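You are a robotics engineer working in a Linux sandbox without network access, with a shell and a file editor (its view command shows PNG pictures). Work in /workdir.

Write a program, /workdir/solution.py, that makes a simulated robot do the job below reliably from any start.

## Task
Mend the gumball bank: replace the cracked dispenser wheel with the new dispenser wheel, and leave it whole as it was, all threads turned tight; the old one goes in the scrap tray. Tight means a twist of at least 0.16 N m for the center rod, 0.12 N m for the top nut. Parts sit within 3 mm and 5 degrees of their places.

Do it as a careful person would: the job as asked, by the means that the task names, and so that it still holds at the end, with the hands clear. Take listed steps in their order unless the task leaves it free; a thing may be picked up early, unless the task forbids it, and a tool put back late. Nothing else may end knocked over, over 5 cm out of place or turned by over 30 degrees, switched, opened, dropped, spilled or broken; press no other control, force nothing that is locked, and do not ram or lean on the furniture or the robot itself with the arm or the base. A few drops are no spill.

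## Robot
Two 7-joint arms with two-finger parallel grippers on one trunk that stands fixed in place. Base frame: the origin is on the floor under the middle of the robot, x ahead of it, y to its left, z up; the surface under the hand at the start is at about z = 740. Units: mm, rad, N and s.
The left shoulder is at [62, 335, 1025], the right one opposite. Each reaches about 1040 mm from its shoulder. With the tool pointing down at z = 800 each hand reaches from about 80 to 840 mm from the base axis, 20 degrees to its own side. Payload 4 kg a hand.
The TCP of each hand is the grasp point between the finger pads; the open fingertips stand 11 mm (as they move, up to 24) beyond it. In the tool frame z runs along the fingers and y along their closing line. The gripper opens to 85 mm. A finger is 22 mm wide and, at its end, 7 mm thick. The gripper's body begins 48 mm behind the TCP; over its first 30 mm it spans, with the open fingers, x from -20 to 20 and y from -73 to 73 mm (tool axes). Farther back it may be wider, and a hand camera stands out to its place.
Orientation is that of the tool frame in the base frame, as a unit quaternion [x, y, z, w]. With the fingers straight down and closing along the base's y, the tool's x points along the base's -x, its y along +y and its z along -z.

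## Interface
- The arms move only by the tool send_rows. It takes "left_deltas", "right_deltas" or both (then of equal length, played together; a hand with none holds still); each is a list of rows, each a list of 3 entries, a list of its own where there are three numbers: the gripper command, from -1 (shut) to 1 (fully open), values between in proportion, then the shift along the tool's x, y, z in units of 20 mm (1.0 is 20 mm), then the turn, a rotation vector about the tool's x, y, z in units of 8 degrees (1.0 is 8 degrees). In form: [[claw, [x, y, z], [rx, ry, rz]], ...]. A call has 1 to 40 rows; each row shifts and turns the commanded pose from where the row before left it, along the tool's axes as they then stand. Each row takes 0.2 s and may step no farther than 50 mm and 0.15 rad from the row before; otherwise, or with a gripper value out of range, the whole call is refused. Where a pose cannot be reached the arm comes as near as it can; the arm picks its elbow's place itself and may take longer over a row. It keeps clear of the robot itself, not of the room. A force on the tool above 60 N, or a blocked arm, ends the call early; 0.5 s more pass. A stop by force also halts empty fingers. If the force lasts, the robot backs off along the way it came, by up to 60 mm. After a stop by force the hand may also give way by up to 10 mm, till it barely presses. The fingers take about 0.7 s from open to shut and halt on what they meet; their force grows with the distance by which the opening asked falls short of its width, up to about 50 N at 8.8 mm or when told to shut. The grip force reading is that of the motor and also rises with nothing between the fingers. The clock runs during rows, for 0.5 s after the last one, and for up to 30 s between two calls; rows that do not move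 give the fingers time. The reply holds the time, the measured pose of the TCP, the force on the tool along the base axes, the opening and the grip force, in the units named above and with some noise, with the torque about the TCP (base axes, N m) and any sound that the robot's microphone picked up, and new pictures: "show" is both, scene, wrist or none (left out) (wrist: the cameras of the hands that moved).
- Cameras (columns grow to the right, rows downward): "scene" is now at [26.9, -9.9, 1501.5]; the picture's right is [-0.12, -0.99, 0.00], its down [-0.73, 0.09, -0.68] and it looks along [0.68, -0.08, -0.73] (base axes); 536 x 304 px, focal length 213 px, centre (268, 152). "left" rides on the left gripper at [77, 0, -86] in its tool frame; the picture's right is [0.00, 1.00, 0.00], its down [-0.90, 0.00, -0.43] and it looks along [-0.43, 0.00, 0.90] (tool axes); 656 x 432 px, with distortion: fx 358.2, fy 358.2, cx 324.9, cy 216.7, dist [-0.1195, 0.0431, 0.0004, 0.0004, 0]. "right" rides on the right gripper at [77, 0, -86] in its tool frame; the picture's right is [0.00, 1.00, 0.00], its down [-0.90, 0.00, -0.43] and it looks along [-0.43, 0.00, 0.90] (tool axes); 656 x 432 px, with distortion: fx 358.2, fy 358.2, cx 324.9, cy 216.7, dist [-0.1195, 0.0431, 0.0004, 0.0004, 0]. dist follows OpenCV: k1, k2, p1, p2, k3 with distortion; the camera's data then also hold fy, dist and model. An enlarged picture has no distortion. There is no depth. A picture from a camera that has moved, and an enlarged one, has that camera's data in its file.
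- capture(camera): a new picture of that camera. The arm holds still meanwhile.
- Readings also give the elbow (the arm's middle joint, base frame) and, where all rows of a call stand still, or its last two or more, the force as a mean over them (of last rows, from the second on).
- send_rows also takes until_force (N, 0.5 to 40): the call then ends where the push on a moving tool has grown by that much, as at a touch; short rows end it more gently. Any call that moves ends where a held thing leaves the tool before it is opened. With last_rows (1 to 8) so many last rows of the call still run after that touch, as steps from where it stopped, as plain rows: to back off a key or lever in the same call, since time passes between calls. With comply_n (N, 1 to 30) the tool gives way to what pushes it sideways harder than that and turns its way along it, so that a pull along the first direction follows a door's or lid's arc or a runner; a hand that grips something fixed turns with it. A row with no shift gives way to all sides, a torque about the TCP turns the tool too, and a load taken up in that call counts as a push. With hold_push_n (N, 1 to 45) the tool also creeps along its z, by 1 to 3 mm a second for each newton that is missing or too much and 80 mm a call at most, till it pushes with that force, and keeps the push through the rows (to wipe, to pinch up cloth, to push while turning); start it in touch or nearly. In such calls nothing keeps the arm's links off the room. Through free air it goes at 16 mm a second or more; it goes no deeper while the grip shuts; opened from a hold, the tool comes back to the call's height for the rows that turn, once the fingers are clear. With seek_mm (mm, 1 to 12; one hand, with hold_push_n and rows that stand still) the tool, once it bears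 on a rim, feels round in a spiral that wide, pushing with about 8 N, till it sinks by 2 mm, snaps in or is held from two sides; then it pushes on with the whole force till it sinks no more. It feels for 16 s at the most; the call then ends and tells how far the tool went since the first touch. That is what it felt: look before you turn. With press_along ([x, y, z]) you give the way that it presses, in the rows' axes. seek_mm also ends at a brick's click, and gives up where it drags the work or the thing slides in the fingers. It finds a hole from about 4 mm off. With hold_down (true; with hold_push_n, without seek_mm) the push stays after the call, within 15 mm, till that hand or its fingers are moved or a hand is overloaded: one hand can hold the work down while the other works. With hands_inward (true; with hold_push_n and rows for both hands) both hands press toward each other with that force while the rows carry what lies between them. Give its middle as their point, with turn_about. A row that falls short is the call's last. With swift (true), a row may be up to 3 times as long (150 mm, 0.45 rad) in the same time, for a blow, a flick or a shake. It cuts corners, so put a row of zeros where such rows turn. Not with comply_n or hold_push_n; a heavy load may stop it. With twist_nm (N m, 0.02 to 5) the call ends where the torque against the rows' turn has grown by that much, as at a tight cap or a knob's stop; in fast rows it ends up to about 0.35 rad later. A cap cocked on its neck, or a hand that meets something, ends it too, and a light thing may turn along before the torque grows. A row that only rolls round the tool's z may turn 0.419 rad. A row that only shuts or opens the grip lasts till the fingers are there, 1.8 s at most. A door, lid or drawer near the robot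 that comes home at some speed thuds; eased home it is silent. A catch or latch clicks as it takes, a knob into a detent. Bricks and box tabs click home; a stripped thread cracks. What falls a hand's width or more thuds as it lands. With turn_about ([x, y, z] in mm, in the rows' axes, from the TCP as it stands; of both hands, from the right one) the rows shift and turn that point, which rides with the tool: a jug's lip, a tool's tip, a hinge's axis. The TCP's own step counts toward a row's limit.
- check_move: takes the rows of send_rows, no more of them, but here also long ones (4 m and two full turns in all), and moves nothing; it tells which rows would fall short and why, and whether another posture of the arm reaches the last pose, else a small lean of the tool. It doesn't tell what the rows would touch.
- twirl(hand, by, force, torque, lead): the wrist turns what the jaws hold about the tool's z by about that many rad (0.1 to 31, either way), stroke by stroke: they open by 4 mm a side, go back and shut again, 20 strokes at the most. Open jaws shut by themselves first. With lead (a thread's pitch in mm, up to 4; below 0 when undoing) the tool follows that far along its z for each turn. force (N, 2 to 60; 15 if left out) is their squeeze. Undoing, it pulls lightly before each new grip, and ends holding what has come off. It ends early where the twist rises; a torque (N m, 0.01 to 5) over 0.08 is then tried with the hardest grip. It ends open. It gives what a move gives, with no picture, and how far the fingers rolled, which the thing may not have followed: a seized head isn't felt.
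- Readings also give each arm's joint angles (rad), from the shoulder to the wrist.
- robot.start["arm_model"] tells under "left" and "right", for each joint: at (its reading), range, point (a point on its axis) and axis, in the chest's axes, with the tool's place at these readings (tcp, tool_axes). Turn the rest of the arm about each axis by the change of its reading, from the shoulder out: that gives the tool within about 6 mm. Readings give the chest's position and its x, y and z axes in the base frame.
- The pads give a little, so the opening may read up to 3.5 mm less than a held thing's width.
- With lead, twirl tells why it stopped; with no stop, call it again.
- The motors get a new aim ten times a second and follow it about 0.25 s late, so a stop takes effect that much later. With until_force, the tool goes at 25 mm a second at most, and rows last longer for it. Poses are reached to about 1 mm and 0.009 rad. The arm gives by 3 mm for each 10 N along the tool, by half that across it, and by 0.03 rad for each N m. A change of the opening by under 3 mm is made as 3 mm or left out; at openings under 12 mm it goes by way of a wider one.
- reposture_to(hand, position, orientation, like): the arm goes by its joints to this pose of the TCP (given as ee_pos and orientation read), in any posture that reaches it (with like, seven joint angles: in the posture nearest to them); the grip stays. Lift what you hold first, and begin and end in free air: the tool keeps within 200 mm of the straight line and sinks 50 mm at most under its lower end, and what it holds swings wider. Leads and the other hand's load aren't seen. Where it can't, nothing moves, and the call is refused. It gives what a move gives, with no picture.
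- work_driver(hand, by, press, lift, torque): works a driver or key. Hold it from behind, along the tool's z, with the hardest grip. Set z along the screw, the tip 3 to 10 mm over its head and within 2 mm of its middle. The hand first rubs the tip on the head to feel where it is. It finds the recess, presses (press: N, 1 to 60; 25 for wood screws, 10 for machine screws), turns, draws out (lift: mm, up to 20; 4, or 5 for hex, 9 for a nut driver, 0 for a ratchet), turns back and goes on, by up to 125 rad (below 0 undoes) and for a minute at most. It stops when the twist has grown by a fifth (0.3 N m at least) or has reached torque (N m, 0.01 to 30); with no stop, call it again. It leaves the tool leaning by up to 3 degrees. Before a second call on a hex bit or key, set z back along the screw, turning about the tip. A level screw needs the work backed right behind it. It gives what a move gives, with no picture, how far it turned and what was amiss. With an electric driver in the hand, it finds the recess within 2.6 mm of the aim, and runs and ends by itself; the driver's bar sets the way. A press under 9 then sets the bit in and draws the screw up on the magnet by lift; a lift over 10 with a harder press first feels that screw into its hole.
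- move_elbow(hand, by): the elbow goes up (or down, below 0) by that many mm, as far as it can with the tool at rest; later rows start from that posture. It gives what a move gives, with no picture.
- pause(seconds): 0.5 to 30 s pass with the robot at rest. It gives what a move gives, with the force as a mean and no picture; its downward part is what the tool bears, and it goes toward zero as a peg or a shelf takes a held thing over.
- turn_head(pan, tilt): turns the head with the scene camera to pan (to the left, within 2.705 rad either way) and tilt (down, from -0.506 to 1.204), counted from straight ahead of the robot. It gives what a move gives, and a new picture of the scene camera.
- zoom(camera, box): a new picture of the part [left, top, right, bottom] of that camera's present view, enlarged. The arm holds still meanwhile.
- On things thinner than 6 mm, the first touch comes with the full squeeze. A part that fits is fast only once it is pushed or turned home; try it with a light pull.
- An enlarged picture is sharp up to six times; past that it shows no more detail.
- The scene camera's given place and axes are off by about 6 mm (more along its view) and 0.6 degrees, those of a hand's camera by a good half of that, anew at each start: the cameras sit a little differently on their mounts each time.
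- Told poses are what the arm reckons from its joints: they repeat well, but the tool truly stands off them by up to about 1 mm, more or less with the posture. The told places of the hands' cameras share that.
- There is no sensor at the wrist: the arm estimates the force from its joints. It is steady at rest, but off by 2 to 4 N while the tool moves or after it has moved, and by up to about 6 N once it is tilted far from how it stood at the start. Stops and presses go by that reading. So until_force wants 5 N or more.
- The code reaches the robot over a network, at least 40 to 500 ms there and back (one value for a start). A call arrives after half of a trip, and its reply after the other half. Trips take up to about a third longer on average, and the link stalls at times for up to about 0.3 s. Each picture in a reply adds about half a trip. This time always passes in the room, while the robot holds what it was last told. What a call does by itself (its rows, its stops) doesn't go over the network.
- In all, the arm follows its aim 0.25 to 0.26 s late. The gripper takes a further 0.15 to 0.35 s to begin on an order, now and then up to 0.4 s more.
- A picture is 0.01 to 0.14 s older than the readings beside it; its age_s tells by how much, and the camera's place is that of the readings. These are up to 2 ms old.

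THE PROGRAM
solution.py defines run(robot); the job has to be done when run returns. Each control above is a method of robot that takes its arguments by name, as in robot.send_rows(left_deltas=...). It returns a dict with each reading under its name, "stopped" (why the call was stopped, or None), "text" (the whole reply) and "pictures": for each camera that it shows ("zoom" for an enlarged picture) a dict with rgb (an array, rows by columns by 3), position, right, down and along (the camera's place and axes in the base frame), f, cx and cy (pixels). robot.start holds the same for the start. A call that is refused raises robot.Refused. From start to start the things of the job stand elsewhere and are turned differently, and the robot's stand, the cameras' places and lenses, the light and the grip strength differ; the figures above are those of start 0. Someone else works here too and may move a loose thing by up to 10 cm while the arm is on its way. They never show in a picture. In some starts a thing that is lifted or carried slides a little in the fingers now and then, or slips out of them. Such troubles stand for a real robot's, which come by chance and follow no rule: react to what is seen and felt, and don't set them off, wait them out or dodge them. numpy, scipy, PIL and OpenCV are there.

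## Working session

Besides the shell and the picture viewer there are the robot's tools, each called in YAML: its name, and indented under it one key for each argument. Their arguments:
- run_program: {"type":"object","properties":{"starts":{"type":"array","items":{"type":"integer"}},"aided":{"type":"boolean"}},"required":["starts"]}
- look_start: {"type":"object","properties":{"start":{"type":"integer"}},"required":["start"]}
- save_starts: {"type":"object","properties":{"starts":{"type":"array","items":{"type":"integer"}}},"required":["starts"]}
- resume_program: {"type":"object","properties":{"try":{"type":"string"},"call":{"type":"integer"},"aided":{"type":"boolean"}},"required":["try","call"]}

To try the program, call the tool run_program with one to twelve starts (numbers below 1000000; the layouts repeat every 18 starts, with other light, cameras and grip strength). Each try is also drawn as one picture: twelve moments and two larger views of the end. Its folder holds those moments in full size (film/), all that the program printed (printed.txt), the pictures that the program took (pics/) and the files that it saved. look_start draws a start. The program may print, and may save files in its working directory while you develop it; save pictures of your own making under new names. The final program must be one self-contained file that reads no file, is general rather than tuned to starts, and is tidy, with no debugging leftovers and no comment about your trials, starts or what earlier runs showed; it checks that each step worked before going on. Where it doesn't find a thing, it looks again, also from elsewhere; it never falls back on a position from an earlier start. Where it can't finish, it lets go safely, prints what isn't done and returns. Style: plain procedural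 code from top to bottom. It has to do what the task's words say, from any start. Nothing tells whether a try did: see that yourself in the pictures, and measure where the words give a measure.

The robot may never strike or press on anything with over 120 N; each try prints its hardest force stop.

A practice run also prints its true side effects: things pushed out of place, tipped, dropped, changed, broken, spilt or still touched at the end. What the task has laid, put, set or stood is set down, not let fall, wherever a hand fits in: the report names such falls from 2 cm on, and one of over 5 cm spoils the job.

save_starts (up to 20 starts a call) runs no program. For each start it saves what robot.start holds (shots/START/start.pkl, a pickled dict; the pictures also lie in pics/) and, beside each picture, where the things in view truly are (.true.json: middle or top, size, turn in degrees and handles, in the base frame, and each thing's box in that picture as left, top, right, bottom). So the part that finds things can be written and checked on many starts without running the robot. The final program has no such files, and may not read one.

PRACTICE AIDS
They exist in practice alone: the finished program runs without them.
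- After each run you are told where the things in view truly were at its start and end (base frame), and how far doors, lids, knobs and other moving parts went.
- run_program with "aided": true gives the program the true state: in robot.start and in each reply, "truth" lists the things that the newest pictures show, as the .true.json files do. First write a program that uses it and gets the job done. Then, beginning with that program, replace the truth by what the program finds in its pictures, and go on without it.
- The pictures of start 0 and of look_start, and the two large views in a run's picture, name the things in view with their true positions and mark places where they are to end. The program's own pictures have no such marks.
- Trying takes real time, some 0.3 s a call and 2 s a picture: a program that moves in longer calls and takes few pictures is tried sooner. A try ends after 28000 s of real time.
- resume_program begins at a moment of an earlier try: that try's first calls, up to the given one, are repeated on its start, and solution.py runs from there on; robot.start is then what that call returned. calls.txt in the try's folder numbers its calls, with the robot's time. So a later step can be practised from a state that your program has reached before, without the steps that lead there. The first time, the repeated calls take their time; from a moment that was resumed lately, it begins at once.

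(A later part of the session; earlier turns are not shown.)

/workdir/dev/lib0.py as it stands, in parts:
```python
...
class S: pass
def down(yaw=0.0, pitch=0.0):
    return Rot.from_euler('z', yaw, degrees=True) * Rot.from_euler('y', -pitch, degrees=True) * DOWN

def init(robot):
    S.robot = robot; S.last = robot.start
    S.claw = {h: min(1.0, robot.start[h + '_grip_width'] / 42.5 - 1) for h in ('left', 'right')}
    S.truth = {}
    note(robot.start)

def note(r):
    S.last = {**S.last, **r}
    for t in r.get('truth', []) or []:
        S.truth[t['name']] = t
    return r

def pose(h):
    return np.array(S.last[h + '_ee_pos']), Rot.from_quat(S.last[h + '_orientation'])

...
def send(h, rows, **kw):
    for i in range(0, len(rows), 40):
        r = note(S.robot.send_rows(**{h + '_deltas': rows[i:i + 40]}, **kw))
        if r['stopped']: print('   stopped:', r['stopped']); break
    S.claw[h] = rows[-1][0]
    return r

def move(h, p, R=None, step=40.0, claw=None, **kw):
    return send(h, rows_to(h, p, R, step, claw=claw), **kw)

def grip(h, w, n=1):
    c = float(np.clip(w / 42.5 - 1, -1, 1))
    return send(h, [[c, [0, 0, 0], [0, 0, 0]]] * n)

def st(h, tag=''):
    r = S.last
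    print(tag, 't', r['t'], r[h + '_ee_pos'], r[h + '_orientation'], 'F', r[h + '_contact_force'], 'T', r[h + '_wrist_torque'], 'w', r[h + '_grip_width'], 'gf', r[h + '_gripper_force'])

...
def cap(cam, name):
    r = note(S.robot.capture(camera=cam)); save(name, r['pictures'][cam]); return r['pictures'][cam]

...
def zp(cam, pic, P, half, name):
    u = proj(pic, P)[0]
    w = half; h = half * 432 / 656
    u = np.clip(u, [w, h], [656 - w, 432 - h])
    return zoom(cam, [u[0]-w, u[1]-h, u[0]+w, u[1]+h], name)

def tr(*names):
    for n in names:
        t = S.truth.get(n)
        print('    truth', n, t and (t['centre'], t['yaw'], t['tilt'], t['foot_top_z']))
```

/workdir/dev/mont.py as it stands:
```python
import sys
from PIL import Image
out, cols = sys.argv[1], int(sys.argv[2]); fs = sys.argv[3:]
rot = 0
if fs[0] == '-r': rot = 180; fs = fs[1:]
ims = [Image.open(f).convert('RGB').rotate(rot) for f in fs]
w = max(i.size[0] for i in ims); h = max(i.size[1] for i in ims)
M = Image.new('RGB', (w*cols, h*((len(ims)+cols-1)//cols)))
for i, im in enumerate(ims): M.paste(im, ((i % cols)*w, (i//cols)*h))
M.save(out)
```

View /workdir/pics/m.png

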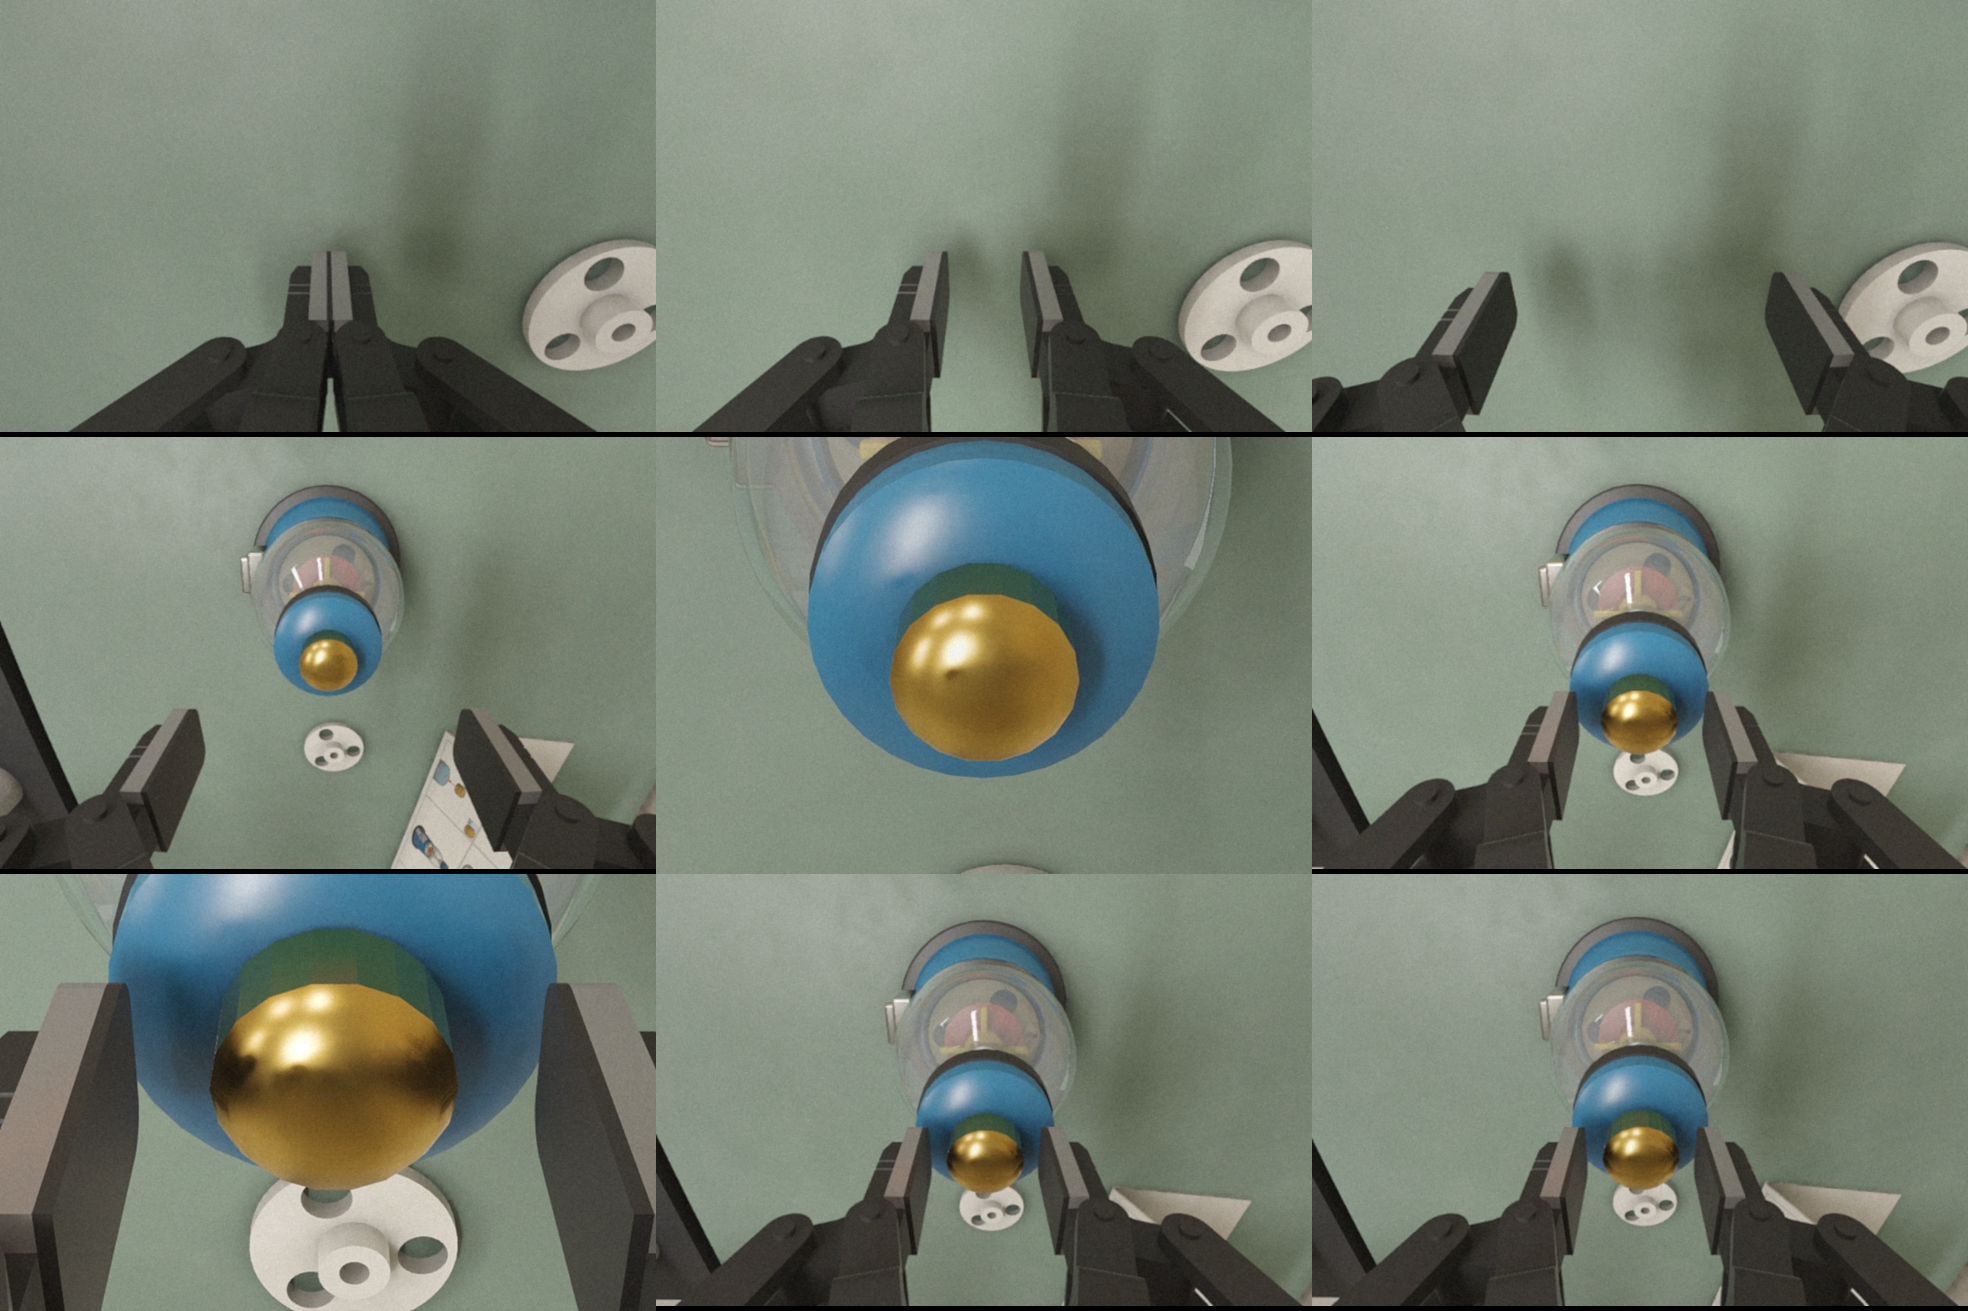

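```bash
cd /workdir && cat >> dev/lib0.py <<'EOF'

def tip(w):
    return float(np.interp(w, [0, 26, 40, 55, 70, 85], [24, 24, 22.6, 20, 16.3, 11.2]))

def short(r):
    return ' | '.join(l for l in r['text'].split('\n') if not l.startswith(('left_', 'right_', 'chest', 'head')))

def fine(h, p, R, tol=0.25, n=3):
    move(h, p, R)
    for i in range(n):
        e = np.array(p) - pose(h)[0]
        if np.abs(e).max() < tol: break
        print('      fine', np.round(e, 2), np.round((pose(h)[1] * R.inv()).as_rotvec(), 4))
        move(h, p, R)
EOF
cat > dev/e4.py <<'EOF'
B = np.array([575., 0])
def at(xy, z): return [xy[0], xy[1], z]
def side(name, z):
    p = cap('left', name); zp('left', p, at(B, z), 110, name + '_z')

def park(h, name, xy, ztcp, foot, w, R, zup):
    move(h, at(pose(h)[0], zup), R, step=10); st(h, name + ' lifted')
    p = cap(h, name + '_held'); tr(name)
    side(name + '_side', zup - (ztcp - foot) + 5)
    move(h, at(xy, zup), R)
    z = 740 + ztcp - foot
    move(h, at(xy, z + 6), R)
    move(h, at(xy, z - 6), R, step=1, until_force=6); st(h, f'down expect {z}')
    grip(h, min(85, w + 20))
    move(h, at(xy, z + 40), R)
    p = cap(h, name + '_parked'); tr(name); zp(h, p, at(xy, 750), 110, name + '_parked_z')
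    move(h, at(xy, 1020), R)

def take(h, name, ztip, w, R):
    move(h, at(B, 1020), R)
    p = cap(h, name + '_above'); zp(h, p, at(B, ztip), 80, name + '_above_z')
    grip(h, min(85, w + 16))
    z = ztip + tip(w)
    move(h, at(B, z + 20), R)
    fine(h, at(B, z), R); st(h, name + ' at')
    grip(h, w - 8); st(h, name + ' gripped')
    return z

def run(robot):
    init(robot)
    h = 'right'; R = down(-90)
    move('left', [480, 260, 1060], down(-60, 30))
    move('left', [520, 170, 1030], down(-70, 70)); st('left')
    r = note(robot.twirl(hand=h, by=-31, force=30, lead=-1.0)); print(short(r)); st(h)
    cap(h, 'tw'); tr('top nut'); side('s0', 965)
    if S.last['right_grip_width'] > 30:
        r = note(robot.twirl(hand=h, by=-15, force=30, lead=-1.0)); print(short(r)); st(h)
        cap(h, 'tw1'); tr('top nut'); side('s1', 965)
EOF
cat dev/lib0.py dev/e4.py > solution.py
```

```text
(no output)
```

resume_program:
  try: "runs/005_start1"
  call: 42
  aided: true

```text
start 1: the program ran to its end; ended at 327 s after 10 calls; force stops 0; side effects: none; picture: runs/006_start1/film.png
truly, at the start (base frame, mm): new dispenser wheel middle [586.0, -240.0, 750.0], turned -37.0 degrees; baffle cone middle [575.0, 0.0, 849.0], turned -90.0 degrees; stirrer star middle [575.0, 0.0, 863.0], turned -90.0 degrees; clear globe middle [575.0, 0.0, 884.0], turned -90.0 degrees; neck collar middle [575.0, 0.0, 937.0], turned -90.0 degrees; domed lid middle [575.0, 0.0, 949.0], turned -90.0 degrees; center rod middle [575.0, 0.0, 918.0], turned -90.0 degrees; top nut middle [575.0, 0.0, 967.0], turned -90.0 degrees; cracked dispenser wheel middle [575.0, 0.0, 832.0], turned -90.0 degrees; scrap top [539.0, 226.0, 744.0], turned -119.0 degrees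; scrap tray middle [539.0, 226.0, 755.0], turned -119.0 degrees; gumball bank stand middle [574.0, 0.0, 810.0], turned -90.0 degrees
truly, at the end (base frame, mm): new dispenser wheel middle [586.0, -240.0, 750.0], turned -37.0 degrees; baffle cone middle [575.0, 0.0, 849.0], turned -90.0 degrees; stirrer star middle [575.0, 0.0, 863.0], turned -90.0 degrees; clear globe middle [575.0, 0.0, 884.0], turned -90.0 degrees; neck collar middle [575.0, -1.0, 937.0], turned -90.0 degrees; domed lid middle [575.0, -1.0, 949.0], turned -90.0 degrees; center rod middle [575.0, 0.0, 919.0], turned -25.0 degrees; top nut middle [575.0, 0.0, 974.0], turned 86.0 degrees; cracked dispenser wheel middle [575.0, 0.0, 832.0], turned -90.0 degrees; scrap top [539.0, 226.0, 744.0], turned -119.0 degrees; gumball bank stand middle [575.0, 0.0, 810.0], turned -90.0 degrees; scrap tray middle [539.0, 226.0, 755.0], turned -119.0 degrees
 t 177.2 [513.2, 184.2, 1034.9] [0.471, 0.707, -0.298, 0.435] F [2.3, 1.7, -2.0] T [-0.42, 0.19, -0.16] w 85.2 gf 0.0
t: 239.2 | fingers rolled: -11.519 | strokes: 5
 t 239.2 [574.5, 0.1, 991.8] [-0.264, 0.965, -0.004, 0.002] F [-2.0, -0.9, 0.0] T [0.33, -0.32, 0.07] w 38.8 gf 0.0
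    truth top nut ([575.0, 0.0, 972.0], -151.0, 0, [964.0, 981.0])
t: 325.9 | fingers rolled: -10.437 | strokes: 7
 t 325.9 [574.6, -0.3, 993.7] [0.59, 0.807, 0.001, 0.009] F [-0.8, -1.5, -1.3] T [0.4, -0.2, 0.17] w 39.6 gf 0.1
    truth top nut ([575.0, 0.0, 974.0], 86.0, 0, [965.0, 982.0])
```

```bash
cd /workdir/runs/006_start1; cat printed.txt | tail -20; tail -12 calls.txt; ls; python3 ../../dev/mont.py ../../pics/m.png 3 tw.png s0.png s0_z.png tw1.png s1.png s1_z.png
```

```text
 t 177.2 [513.2, 184.2, 1034.9] [0.471, 0.707, -0.298, 0.435] F [2.3, 1.7, -2.0] T [-0.42, 0.19, -0.16] w 85.2 gf 0.0
t: 239.2 | fingers rolled: -11.519 | strokes: 5
 t 239.2 [574.5, 0.1, 991.8] [-0.264, 0.965, -0.004, 0.002] F [-2.0, -0.9, 0.0] T [0.33, -0.32, 0.07] w 38.8 gf 0.0
    truth top nut ([575.0, 0.0, 972.0], -151.0, 0, [964.0, 981.0])
t: 325.9 | fingers rolled: -10.437 | strokes: 7
 t 325.9 [574.6, -0.3, 993.7] [0.59, 0.807, 0.001, 0.009] F [-0.8, -1.5, -1.3] T [0.4, -0.2, 0.17] w 39.6 gf 0.1
    truth top nut ([575.0, 0.0, 974.0], 86.0, 0, [965.0, 982.0])
41 172.2 s twirl
42 172.3 s capture
43 174.9 s send_rows
44 177.2 s send_rows
45 239.2 s twirl
46 239.2 s capture
47 239.5 s capture
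48 239.8 s zoom
49 325.9 s twirl
50 326.0 s capture
51 326.3 s capture
52 326.6 s zoom
calls.txt
film
film.png
pics
printed.txt
s0.pkl
s0.png
s0_z.pkl
s0_z.png
s1.pkl
s1.png
s1_z.pkl
s1_z.png
solution.py
tw.pkl
tw.png
tw1.pkl
tw1.png
```

View /workdir/pics/m.png

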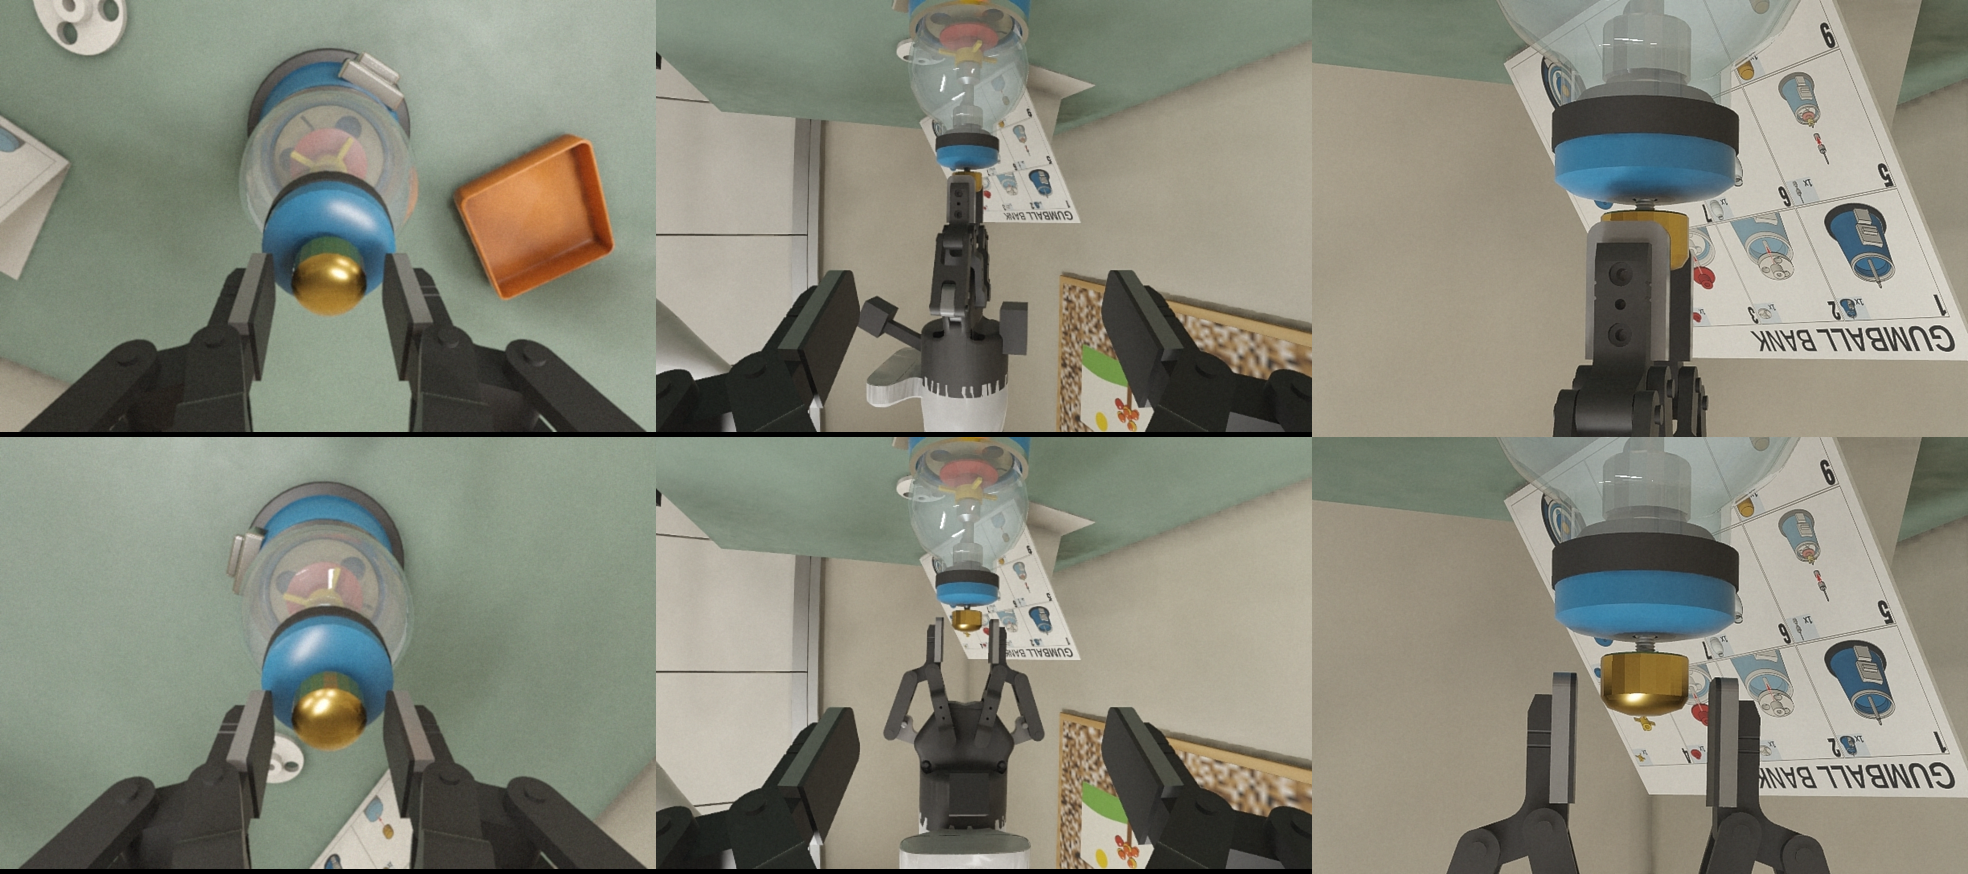

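```bash
cd /workdir && cat > dev/e5.py <<'EOF'
B = np.array([575., 0])
def at(xy, z): return [xy[0], xy[1], z]
def roll_rows(claw, ang, dz, step=0.41):
    n = int(np.ceil(abs(ang) / step))
    return [[claw, [0, 0, dz / n / 20], [0, 0, np.degrees(ang / n) / 8]]] * n
def j7(h): return S.last[h + '_joint angles'][6]
def run(robot):
    init(robot)
    h = 'right'
    st(h, 'start'); print(j7(h))
    R = down(-90)
    for i in range(4):
        move(h, at(B, 987.5), R); st(h, 'fine')
    z = 987.5
    wo, wc = 36 / 42.5 - 1, 21 / 42.5 - 1
    # negative tool roll undoes
    for k in range(7):
        a = 2.75 + j7(h)
        send(h, roll_rows(wo, a, 0)); st(h, 'back'); print(S.last['right_joint angles'])
        move(h, at(B, z)); st(h, 'fine')
        send(h, [[wc, [0, 0, 0], [0, 0, 0]]]); st(h, 'grip')
        for q in range(2):
            r = send(h, roll_rows(wc, -2.75, -2.75 / 6.283)); st(h, 'turn'); print(j7(h))
        z += 5.5 / 6.283
        send(h, [[wc, [0, 0, -0.1], [0, 0, 0]]]); st(h, 'pull')
        send(h, [[wc, [0, 0, 0.1], [0, 0, 0]]]); st(h, 'unpull')
        cap(h, f'k{k}'); tr('top nut', 'center rod')
        if S.truth['top nut']['centre'][2] > 975.5: break
        send(h, [[wo, [0, 0, 0], [0, 0, 0]]]); st(h, 'open')
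EOF
cat dev/lib0.py dev/e5.py > solution.py
```

```text
(no output)
```

resume_program:
  try: "runs/005_start1"
  call: 42
  aided: true

```text
start 1: the program ran to its end; ended at 292 s after 67 calls; force stops 0; side effects: none; picture: runs/007_start1/film.png
truly, at the start (base frame, mm): new dispenser wheel middle [586.0, -240.0, 750.0], turned -37.0 degrees; baffle cone middle [575.0, 0.0, 849.0], turned -90.0 degrees; stirrer star middle [575.0, 0.0, 863.0], turned -90.0 degrees; clear globe middle [575.0, 0.0, 884.0], turned -90.0 degrees; neck collar middle [575.0, 0.0, 937.0], turned -90.0 degrees; domed lid middle [575.0, 0.0, 949.0], turned -90.0 degrees; center rod middle [575.0, 0.0, 918.0], turned -90.0 degrees; top nut middle [575.0, 0.0, 967.0], turned -90.0 degrees; cracked dispenser wheel middle [575.0, 0.0, 832.0], turned -90.0 degrees; scrap top [539.0, 226.0, 744.0], turned -119.0 degrees; scrap tray middle [539.0, 226.0, 755.0], turned -119.0 degrees; gumball bank stand middle [574.0, 0.0, 810.0], turned -90.0 degrees
truly, at the end (base frame, mm): new dispenser wheel middle [586.0, -240.0, 750.0], turned -37.0 degrees; baffle cone middle [575.0, 0.0, 849.0], turned -90.0 degrees; stirrer star middle [575.0, 0.0, 863.0], turned -90.0 degrees; clear globe middle [575.0, 0.0, 884.0], turned -90.0 degrees; neck collar middle [575.0, 0.0, 937.0], turned -90.0 degrees; domed lid middle [575.0, 0.0, 949.0], turned -90.0 degrees; center rod middle [575.0, 0.0, 918.0], turned -90.0 degrees; top nut middle [575.0, 0.0, 973.0], turned -44.0 degrees; cracked dispenser wheel middle [575.0, 0.0, 832.0], turned -90.0 degrees; scrap top [539.0, 226.0, 744.0], turned -119.0 degrees; gumball bank stand middle [575.0, 0.0, 810.0],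 turned -90.0 degrees; scrap tray middle [539.0, 226.0, 755.0], turned -119.0 degrees
ter rod ([575.0, 0.0, 918.0], -90.0, 0, [870.0, 967.0])
open t 258.5 [575.1, 0.1, 992.5] [-0.318, 0.948, -0.003, -0.001] F [-0.8, -0.7, 0.2] T [0.17, -0.3, 0.12] w 36.0 gf 0.0
back t 264.1 [574.9, -0.1, 993.2] [-0.648, 0.762, -0.002, 0.001] F [0.1, -1.2, -0.1] T [0.37, 0.02, 0.1] w 36.0 gf 0.2
[0.915, 0.892, 0.981, 0.874, -0.702, 1.637, -1.951]
fine t 264.8 [575.9, 0.1, 991.4] [-0.65, 0.76, -0.003, 0.0] F [-1.4, -1.3, 1.0] T [0.3, -0.23, 0.24] w 36.0 gf 0.0
grip t 266.0 [575.2, 0.3, 991.2] [-0.65, 0.76, -0.003, 0.0] F [-1.9, -1.8, 0.8] T [0.42, -0.18, 0.18] w 25.6 gf 20.0
turn t 268.7 [574.8, -0.1, 991.7] [0.873, 0.487, 0.0, 0.004] F [-2.8, -1.3, -1.2] T [0.26, -0.33, 0.19] w 25.6 gf 19.5
0.12
turn t 272.1 [575.4, -0.2, 992.1] [-0.309, 0.951, -0.001, 0.001] F [-1.2, -0.7, -0.3] T [0.33, -0.27, 0.14] w 25.6 gf 18.9
2.744
pull t 272.9 [575.2, -0.1, 994.4] [-0.308, 0.951, 0.0, 0.002] F [-0.6, -0.4, -1.5] T [0.22, -0.17, 0.13] w 25.6 gf 19.3
unpull t 273.7 [575.4, -0.1, 992.9] [-0.308, 0.951, 0.0, 0.002] F [-0.7, -0.7, -1.4] T [0.24, -0.16, 0.11] w 25.6 gf 19.1
    truth top nut ([575.0, 0.0, 974.0], 2.0, 0, [966.0, 983.0])
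    truth center rod ([575.0, 0.0, 918.0], -90.0, 0, [870.0, 967.0])
open t 275.1 [575.4, -0.1, 992.7] [-0.308, 0.951, -0.001, 0.001] F [-0.4, -0.8, -0.9] T [0.28, -0.17, 0.11] w 36.0 gf 0.0
back t 280.6 [574.9, 1.0, 993.1] [-0.652, 0.758, -0.003, 0.002] F [-1.1, -0.7, -1.5] T [0.29, -0.23, 0.16] w 36.0 gf 0.1
[0.915, 0.89, 0.972, 0.874, -0.695, 1.634, -1.946]
fine t 281.4 [575.2, -1.0, 993.0] [-0.652, 0.759, -0.003, 0.002] F [-1.3, -0.5, -0.3] T [0.25, -0.26, 0.19] w 36.0 gf 0.1
grip t 282.6 [574.9, -1.0, 993.2] [-0.651, 0.759, -0.003, 0.001] F [-1.5, -0.8, 1.6] T [0.25, -0.22, 0.23] w 25.6 gf 18.5
turn t 285.3 [575.2, 0.3, 993.4] [0.87, 0.494, 0.002, 0.002] F [-1.7, -0.3, -1.0] T [0.66, -0.26, 0.08] w 25.6 gf 19.6
0.133
turn t 288.5 [574.7, -0.8, 993.2] [-0.315, 0.949, -0.002, -0.001] F [-2.9, 0.8, -1.1] T [0.16, 0.24, 0.06] w 25.6 gf 19.3
2.763
pull t 289.3 [574.5, -0.9, 995.1] [-0.315, 0.949, -0.002, -0.002] F [-2.9, 0.9, -2.3] T [0.29, 0.15, 0.01] w 25.6 gf 19.1
unpull t 290.1 [574.6, -0.9, 994.4] [-0.315, 0.949, -0.002, -0.001] F [-2.9, 0.5, -1.1] T [0.31, 0.2, 0.03] w 25.6 gf 19.4
    truth top nut ([576.0, 0.0, 974.0], -43.0, 0, [966.0, 983.0])
    truth center rod ([575.0, 0.0, 918.0], -90.0, 0, [870.0, 967.0])
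open t 291.5 [575.6, -1.1, 994.2] [-0.311, 0.95, -0.002, -0.001] F [-0.4, -1.3, -1.4] T [0.24, -0.09, 0.05] w 36.0 gf 0.1
```

```bash
cd /workdir; cat $(ls -d runs/* | tail -1)/printed.txt
```

```text
start t 172.3 [574.7, -0.5, 989.4] [0.706, 0.708, -0.004, 0.009] F [-1.4, -0.9, -0.4] T [0.34, -0.33, 0.04] w 38.8 gf 0.0
0.897
fine t 173.1 [574.9, 0.6, 987.1] [0.707, 0.708, 0.0, -0.001] F [-1.5, -1.0, 0.1] T [0.25, -0.35, 0.17] w 38.8 gf 0.0
fine t 173.9 [574.9, -0.9, 987.6] [0.707, 0.708, 0.0, -0.001] F [-1.9, -0.8, 0.3] T [0.26, -0.41, 0.15] w 38.8 gf 0.0
fine t 174.7 [574.6, 0.4, 987.4] [0.707, 0.708, 0.0, -0.001] F [-1.5, -2.1, 1.0] T [0.47, -0.35, 0.19] w 38.8 gf 0.0
fine t 175.4 [576.0, 0.4, 987.3] [0.71, 0.705, -0.001, -0.001] F [-2.0, -1.4, 0.1] T [0.4, -0.44, 0.16] w 38.8 gf 0.0
back t 179.4 [575.5, -0.4, 987.7] [-0.504, 0.863, -0.002, 0.001] F [-0.6, -2.0, -1.2] T [0.43, -0.17, 0.13] w 36.0 gf 0.0
[0.925, 0.902, 1.011, 0.892, -0.726, 1.63, -2.288]
fine t 180.2 [575.7, 0.7, 987.9] [-0.506, 0.863, -0.002, 0.001] F [-1.0, -2.9, -1.6] T [0.62, -0.25, 0.12] w 36.0 gf 0.1
grip t 181.4 [575.4, 0.7, 987.9] [-0.506, 0.863, -0.002, 0.002] F [-0.5, -1.2, -1.3] T [0.64, -0.16, 0.14] w 25.6 gf 19.0
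turn t 184.1 [574.1, -0.7, 988.4] [0.944, 0.33, -0.001, 0.002] F [-5.2, -1.5, 0.0] T [0.07, -0.06, -0.02] w 25.6 gf 18.9
-0.241
turn t 187.5 [575.7, -0.0, 988.9] [-0.141, 0.99, -0.001, 0.0] F [-1.0, -2.0, -1.2] T [0.33, -0.31, -0.02] w 24.8 gf 18.2
2.391
pull t 188.2 [575.8, -0.0, 988.9] [-0.14, 0.99, -0.001, 0.0] F [-1.3, -2.0, -4.7] T [0.39, -0.33, 0.01] w 24.8 gf 18.3
unpull t 189.0 [575.6, -0.0, 988.9] [-0.14, 0.99, -0.001, 0.002] F [1.5, -1.5, -2.9] T [0.33, -0.22, 0.05] w 24.8 gf 18.6
    truth top nut ([575.0, 0.0, 971.0], -137.0, 0, [963.0, 980.0])
    truth center rod ([575.0, 0.0, 918.0], -90.0, 0, [870.0, 967.0])
open t 190.5 [575.3, 0.3, 989.4] [-0.14, 0.99, -0.001, 0.002] F [-0.7, -1.9, -1.3] T [0.4, -0.18, 0.06] w 36.4 gf 0.1
back t 195.6 [575.2, 0.5, 989.1] [-0.653, 0.758, -0.002, 0.001] F [-2.2, -1.0, 0.3] T [0.2, -0.38, 0.1] w 36.4 gf 0.0
[0.887, 0.871, 0.874, 0.88, -0.625, 1.6, -1.974]
fine t 196.3 [575.3, 0.4, 987.9] [-0.654, 0.757, -0.002, 0.001] F [-1.5, -1.5, 1.3] T [0.29, -0.28, 0.11] w 36.4 gf 0.0
grip t 197.5 [574.6, -0.2, 989.0] [-0.654, 0.757, -0.001, 0.0] F [-1.0, -1.4, 2.1] T [0.26, -0.19, 0.16] w 25.6 gf 19.1
turn t 200.3 [574.5, -0.4, 989.4] [0.869, 0.495, 0.002, 0.003] F [-2.0, -1.6, -1.8] T [0.41, -0.18, -0.08] w 25.6 gf 19.7
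0.124
turn t 203.6 [575.0, -0.0, 989.8] [-0.314, 0.949, -0.002, 0.0] F [-1.6, -0.8, -0.7] T [0.33, -0.11, 0.12] w 25.6 gf 18.8
2.749
pull t 204.3 [575.0, -0.1, 989.8] [-0.315, 0.949, -0.001, -0.001] F [-1.5, -1.0, -4.3] T [0.27, -0.18, 0.12] w 25.6 gf 19.0
unpull t 205.1 [575.0, -0.1, 989.8] [-0.314, 0.949, -0.001, 0.0] F [-1.6, -1.2, -1.8] T [0.26, -0.09, 0.1] w 25.6 gf 19.0
    truth top nut ([575.0, 0.0, 972.0], 178.0, 0, [964.0, 981.0])
    truth center rod ([575.0, 0.0, 918.0], -90.0, 0, [870.0, 967.0])
open t 206.6 [575.0, -0.1, 989.9] [-0.314, 0.949, 0.0, 0.0] F [-1.4, -1.3, -0.3] T [0.24, -0.16, 0.13] w 36.0 gf 0.1
back t 212.0 [574.6, 0.3, 989.8] [-0.653, 0.757, -0.002, 0.002] F [-1.8, -1.9, -0.5] T [0.48, -0.19, 0.11] w 36.0 gf 0.2
[0.913, 0.885, 0.955, 0.89, -0.684, 1.618, -1.941]
fine t 212.8 [575.7, -0.3, 988.8] [-0.655, 0.755, -0.002, 0.002] F [-2.3, -1.8, -0.4] T [0.33, -0.41, 0.2] w 36.0 gf 0.1
grip t 213.9 [574.8, -0.1, 989.0] [-0.655, 0.755, 0.0, 0.0] F [-5.1, -2.6, -0.1] T [0.3, -0.41, 0.17] w 25.6 gf 19.7
turn t 216.6 [574.8, -0.2, 989.5] [0.868, 0.496, -0.001, 0.002] F [-3.4, -0.8, 0.2] T [0.41, -0.32, 0.07] w 25.6 gf 19.5
0.134
turn t 220.7 [574.9, -0.4, 990.1] [-0.317, 0.948, 0.0, 0.001] F [-3.0, -1.1, -1.3] T [0.29, -0.24, 0.17] w 25.6 gf 19.7
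2.752
pull t 221.4 [574.9, -0.4, 990.1] [-0.316, 0.949, 0.0, 0.0] F [-3.3, -0.8, -5.7] T [0.28, -0.28, 0.17] w 25.6 gf 19.5
unpull t 222.2 [574.9, -0.4, 990.1] [-0.316, 0.949, 0.0, 0.001] F [-3.2, -1.0, -4.9] T [0.26, -0.22, 0.15] w 25.6 gf 18.9
    truth top nut ([575.0, 0.0, 973.0], 134.0, 0, [964.0, 982.0])
    truth center rod ([575.0, 0.0, 918.0], -90.0, 0, [870.0, 967.0])
open t 224.8 [574.8, -0.4, 988.9] [-0.316, 0.949, 0.0, 0.001] F [-2.3, -1.5, -0.9] T [0.27, -0.3, 0.1] w 36.0 gf 0.1
back t 230.3 [575.5, 0.0, 990.6] [-0.652, 0.758, -0.001, 0.002] F [-2.0, -1.3, -1.6] T [0.19, -0.22, 0.24] w 36.0 gf 0.1
[0.922, 0.899, 1.004, 0.885, -0.723, 1.634, -1.929]
fine t 231.1 [574.5, -0.1, 990.2] [-0.654, 0.756, -0.002, 0.002] F [-1.2, -1.1, -1.0] T [0.23, -0.1, 0.19] w 36.0 gf 0.0
grip t 232.4 [574.7, -0.1, 989.5] [-0.655, 0.756, -0.001, 0.001] F [-1.6, -1.1, 0.5] T [0.25, -0.14, 0.19] w 25.6 gf 19.1
turn t 235.1 [575.1, -0.4, 990.7] [0.868, 0.497, 0.001, 0.002] F [-1.9, -0.2, -0.8] T [0.25, -0.26, 0.11] w 25.6 gf 19.1
0.124
turn t 238.5 [575.0, -0.6, 991.1] [-0.317, 0.949, -0.001, 0.001] F [-0.9, -0.2, -2.1] T [0.31, -0.16, 0.11] w 25.6 gf 19.1
2.747
pull t 239.3 [574.9, -0.7, 993.2] [-0.316, 0.949, -0.001, 0.001] F [-0.5, -0.8, -2.7] T [0.33, -0.14, -0.01] w 25.6 gf 18.8
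unpull t 240.1 [574.8, -0.6, 991.4] [-0.316, 0.949, -0.001, 0.001] F [-0.5, -1.1, -1.3] T [0.43, -0.08, 0.05] w 25.6 gf 19.4
    truth top nut ([575.0, -1.0, 975.0], 90.0, 1, [966.0, 984.0])
    truth center rod ([575.0, 0.0, 918.0], -90.0, 0, [870.0, 967.0])
open t 241.5 [574.8, -0.6, 991.4] [-0.316, 0.949, -0.001, 0.001] F [-0.4, -1.4, -0.8] T [0.45, -0.08, 0.05] w 36.0 gf 0.1
back t 247.1 [574.6, -0.4, 990.9] [-0.656, 0.755, -0.003, 0.0] F [-0.5, -0.5, 1.3] T [0.35, -0.16, 0.11] w 36.0 gf 0.0
[0.897, 0.873, 0.902, 0.883, -0.641, 1.607, -1.957]
fine t 247.9 [574.6, -0.5, 990.9] [-0.656, 0.755, -0.003, 0.001] F [-0.6, -0.7, 1.2] T [0.36, -0.16, 0.12] w 36.0 gf 0.0
grip t 249.2 [574.8, 0.2, 991.4] [-0.656, 0.755, -0.003, 0.001] F [-1.5, -1.2, -0.4] T [0.4, -0.18, 0.14] w 25.6 gf 19.3
turn t 252.1 [574.8, -0.3, 991.7] [0.868, 0.496, -0.001, 0.002] F [-2.3, -1.9, 1.0] T [0.38, -0.24, 0.13] w 25.6 gf 19.2
0.145
turn t 255.5 [575.5, -0.1, 993.0] [-0.318, 0.948, -0.002, 0.0] F [-0.7, -0.7, -0.9] T [0.35, -0.23, 0.1] w 25.6 gf 19.8
2.772
pull t 256.3 [575.2, 0.2, 994.7] [-0.318, 0.948, -0.003, -0.001] F [-0.4, 0.1, -1.3] T [0.13, -0.24, 0.12] w 25.6 gf 19.5
unpull t 257.0 [575.3, -0.1, 992.3] [-0.318, 0.948, -0.003, -0.001] F [-0.7, -0.7, -0.3] T [0.18, -0.28, 0.12] w 25.6 gf 19.7
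    truth top nut ([575.0, 0.0, 974.0], 47.0, 0, [966.0, 983.0])
    truth center rod ([575.0, 0.0, 918.0], -90.0, 0, [870.0, 967.0])
open t 258.5 [575.1, 0.1, 992.5] [-0.318, 0.948, -0.003, -0.001] F [-0.8, -0.7, 0.2] T [0.17, -0.3, 0.12] w 36.0 gf 0.0
back t 264.1 [574.9, -0.1, 993.2] [-0.648, 0.762, -0.002, 0.001] F [0.1, -1.2, -0.1] T [0.37, 0.02, 0.1] w 36.0 gf 0.2
[0.915, 0.892, 0.981, 0.874, -0.702, 1.637, -1.951]
fine t 264.8 [575.9, 0.1, 991.4] [-0.65, 0.76, -0.003, 0.0] F [-1.4, -1.3, 1.0] T [0.3, -0.23, 0.24] w 36.0 gf 0.0
grip t 266.0 [575.2, 0.3, 991.2] [-0.65, 0.76, -0.003, 0.0] F [-1.9, -1.8, 0.8] T [0.42, -0.18, 0.18] w 25.6 gf 20.0
turn t 268.7 [574.8, -0.1, 991.7] [0.873, 0.487, 0.0, 0.004] F [-2.8, -1.3, -1.2] T [0.26, -0.33, 0.19] w 25.6 gf 19.5
0.12
turn t 272.1 [575.4, -0.2, 992.1] [-0.309, 0.951, -0.001, 0.001] F [-1.2, -0.7, -0.3] T [0.33, -0.27, 0.14] w 25.6 gf 18.9
2.744
pull t 272.9 [575.2, -0.1, 994.4] [-0.308, 0.951, 0.0, 0.002] F [-0.6, -0.4, -1.5] T [0.22, -0.17, 0.13] w 25.6 gf 19.3
unpull t 273.7 [575.4, -0.1, 992.9] [-0.308, 0.951, 0.0, 0.002] F [-0.7, -0.7, -1.4] T [0.24, -0.16, 0.11] w 25.6 gf 19.1
    truth top nut ([575.0, 0.0, 974.0], 2.0, 0, [966.0, 983.0])
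    truth center rod ([575.0, 0.0, 918.0], -90.0, 0, [870.0, 967.0])
open t 275.1 [575.4, -0.1, 992.7] [-0.308, 0.951, -0.001, 0.001] F [-0.4, -0.8, -0.9] T [0.28, -0.17, 0.11] w 36.0 gf 0.0
back t 280.6 [574.9, 1.0, 993.1] [-0.652, 0.758, -0.003, 0.002] F [-1.1, -0.7, -1.5] T [0.29, -0.23, 0.16] w 36.0 gf 0.1
[0.915, 0.89, 0.972, 0.874, -0.695, 1.634, -1.946]
fine t 281.4 [575.2, -1.0, 993.0] [-0.652, 0.759, -0.003, 0.002] F [-1.3, -0.5, -0.3] T [0.25, -0.26, 0.19] w 36.0 gf 0.1
grip t 282.6 [574.9, -1.0, 993.2] [-0.651, 0.759, -0.003, 0.001] F [-1.5, -0.8, 1.6] T [0.25, -0.22, 0.23] w 25.6 gf 18.5
turn t 285.3 [575.2, 0.3, 993.4] [0.87, 0.494, 0.002, 0.002] F [-1.7, -0.3, -1.0] T [0.66, -0.26, 0.08] w 25.6 gf 19.6
0.133
turn t 288.5 [574.7, -0.8, 993.2] [-0.315, 0.949, -0.002, -0.001] F [-2.9, 0.8, -1.1] T [0.16, 0.24, 0.06] w 25.6 gf 19.3
2.763
pull t 289.3 [574.5, -0.9, 995.1] [-0.315, 0.949, -0.002, -0.002] F [-2.9, 0.9, -2.3] T [0.29, 0.15, 0.01] w 25.6 gf 19.1
unpull t 290.1 [574.6, -0.9, 994.4] [-0.315, 0.949, -0.002, -0.001] F [-2.9, 0.5, -1.1] T [0.31, 0.2, 0.03] w 25.6 gf 19.4
    truth top nut ([576.0, 0.0, 974.0], -43.0, 0, [966.0, 983.0])
    truth center rod ([575.0, 0.0, 918.0], -90.0, 0, [870.0, 967.0])
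open t 291.5 [575.6, -1.1, 994.2] [-0.311, 0.95, -0.002, -0.001] F [-0.4, -1.3, -1.4] T [0.24, -0.09, 0.05] w 36.0 gf 0.1
```

```bash
cd /workdir && tail -3 runs/007_start1/calls.txt && cat > dev/e6.py <<'EOF'
B = np.array([575., 0])
def at(xy, z): return [xy[0], xy[1], z]
def roll_rows(claw, ang, dz, step=0.41):
    n = int(np.ceil(abs(ang) / step))
    return [[claw, [0, 0, dz / n / 20], [0, 0, np.degrees(ang / n) / 8]]] * n
def j7(h): return S.last[h + '_joint angles'][6]
def side(name, P):
    p = cap('left', name); zp('left', p, P, 90, name + '_z')

def park(h, name, tag, xy, ztcp, foot, w, R, zup):
    move(h, at(B, zup), R, step=10); st(h, name + ' lifted')
    p = cap(h, tag + '_held'); zp(h, p, at(B, zup - 20), 130, tag + '_held_z'); tr(name)
    side(tag + '_side', at(B, zup - (ztcp - foot) - 5))
    move(h, at(xy, zup), R)
    z = 740 + ztcp - foot
    move(h, at(xy, z + 5), R)
    move(h, at(xy, z - 6), R, step=1, until_force=6); st(h, f'down expect {z}')
    grip(h, min(85, w + 16))
    move(h, at(xy, z + 40), R)
    p = cap(h, tag + '_parked'); tr(name); zp(h, p, at(xy, z - 24), 110, tag + '_parked_z')
    move(h, at(xy, 1020), R)

def take(h, name, tag, ztip, w, R, above=1020):
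    move(h, at(B, 1020), R)
    if above < 1020: move(h, at(B, above), R)
    p = cap(h, tag + '_above'); zp(h, p, at(B, ztip + 10), 90, tag + '_above_z')
    grip(h, min(85, w + 14))
    z = ztip + tip(w)
    move(h, at(B, z), R, step=15); st(h, name + ' at')
    grip(h, w - 7); st(h, name + ' gripped')
    return z

def run(robot):
    init(robot)
    h = 'right'; R = down(-90)
    move('left', [480, 260, 1060], down(-60, 30))
    move('left', [520, 190, 1040], down(-70, 70)); st('left')
    move(h, at(B, 991), R); grip(h, 19); st(h)
    park(h, 'top nut', 'nut', (440, -80), 991, 965, 26, R, 1020)
    z = take(h, 'domed lid', 'lid', 946, 53, R)
    park(h, 'domed lid', 'lid', (440, -170), z, 939, 53, R, 1015)
    z = take(h, 'neck collar', 'collar', 934, 55, R)
    park(h, 'neck collar', 'collar', (440, -260), z, 929, 55, R, 1015)
    z = take(h, 'clear globe', 'globe', 923.5, 51, R)
    park(h, 'clear globe', 'globe', (400, -420), z, 833, 51, R, 1090)
    move('left', [520, 190, 990], down(-70, 70)); st('left')
    z = take(h, 'center rod', 'rod', 906, 26, R)
    side('rod_side0', at(B, 900))
    wo, wc = 36 / 42.5 - 1, 18 / 42.5 - 1
    for k in range(14):
        grip(h, 36)
        send(h, roll_rows(wo, 2.2 + j7(h), 0))
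        move(h, at(B, z))
        send(h, [[wc, [0, 0, 0], [0, 0, 0]]])
        r = send(h, roll_rows(wc, -4.9, -4.9 / 6.283)); st(h, 'turn')
        z += 4.9 / 6.283
        z0 = pose(h)[0][2]
        send(h, [[wc, [0, 0, -0.1], [0, 0, 0]]]); st(h, 'pull')
        free = pose(h)[0][2] - z0 > 1
        send(h, [[wc, [0, 0, 0.1], [0, 0, 0]]])
        if k % 3 == 0 or free: cap('left', f'k{k}'); tr('center rod')
        if free: break
    print('strokes', k + 1, z)
    move(h, at(B, z + 20), step=5)
    move(h, at(B, z + 20), R)
    park(h, 'center rod', 'rod', (300, -300), z, 870 + z - 930, 26, R, 1000)
    move('left', [520, 190, 950], down(-70, 70)); st('left')
    R = down(-135)
    z = take(h, 'stirrer star', 'star', 858, 24, R, 930)
    park(h, 'stirrer star', 'star', (330, -170), z, 857, 24, R, 930)
    R = down(-90)
    z = take(h, 'baffle cone', 'cone', 847.5, 24, R, 920)
    park(h, 'baffle cone', 'cone', (330, -60), z, 842, 24, R, 930)
    z = take(h, 'cracked dispenser wheel', 'wheel', 831.5, 24, R, 910)
    park(h, 'cracked dispenser wheel', 'wheel', (380, 80), z, 822, 24, R, 930)
    move(h, at(B, 1020), R)
    move(h, at(B, 910), R)
    p = cap(h, 'post'); zp(h, p, at(B, 860), 90, 'post_z'); side('post_side', at(B, 860))
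    move(h, [400, -200, 1020], R)
    cap(h, 'all'); cap('scene', 'all_scene')
EOF
cat dev/lib0.py dev/e6.py > solution.py
```

```text
107 290.1 s send_rows
108 290.1 s capture
109 291.5 s send_rows
```

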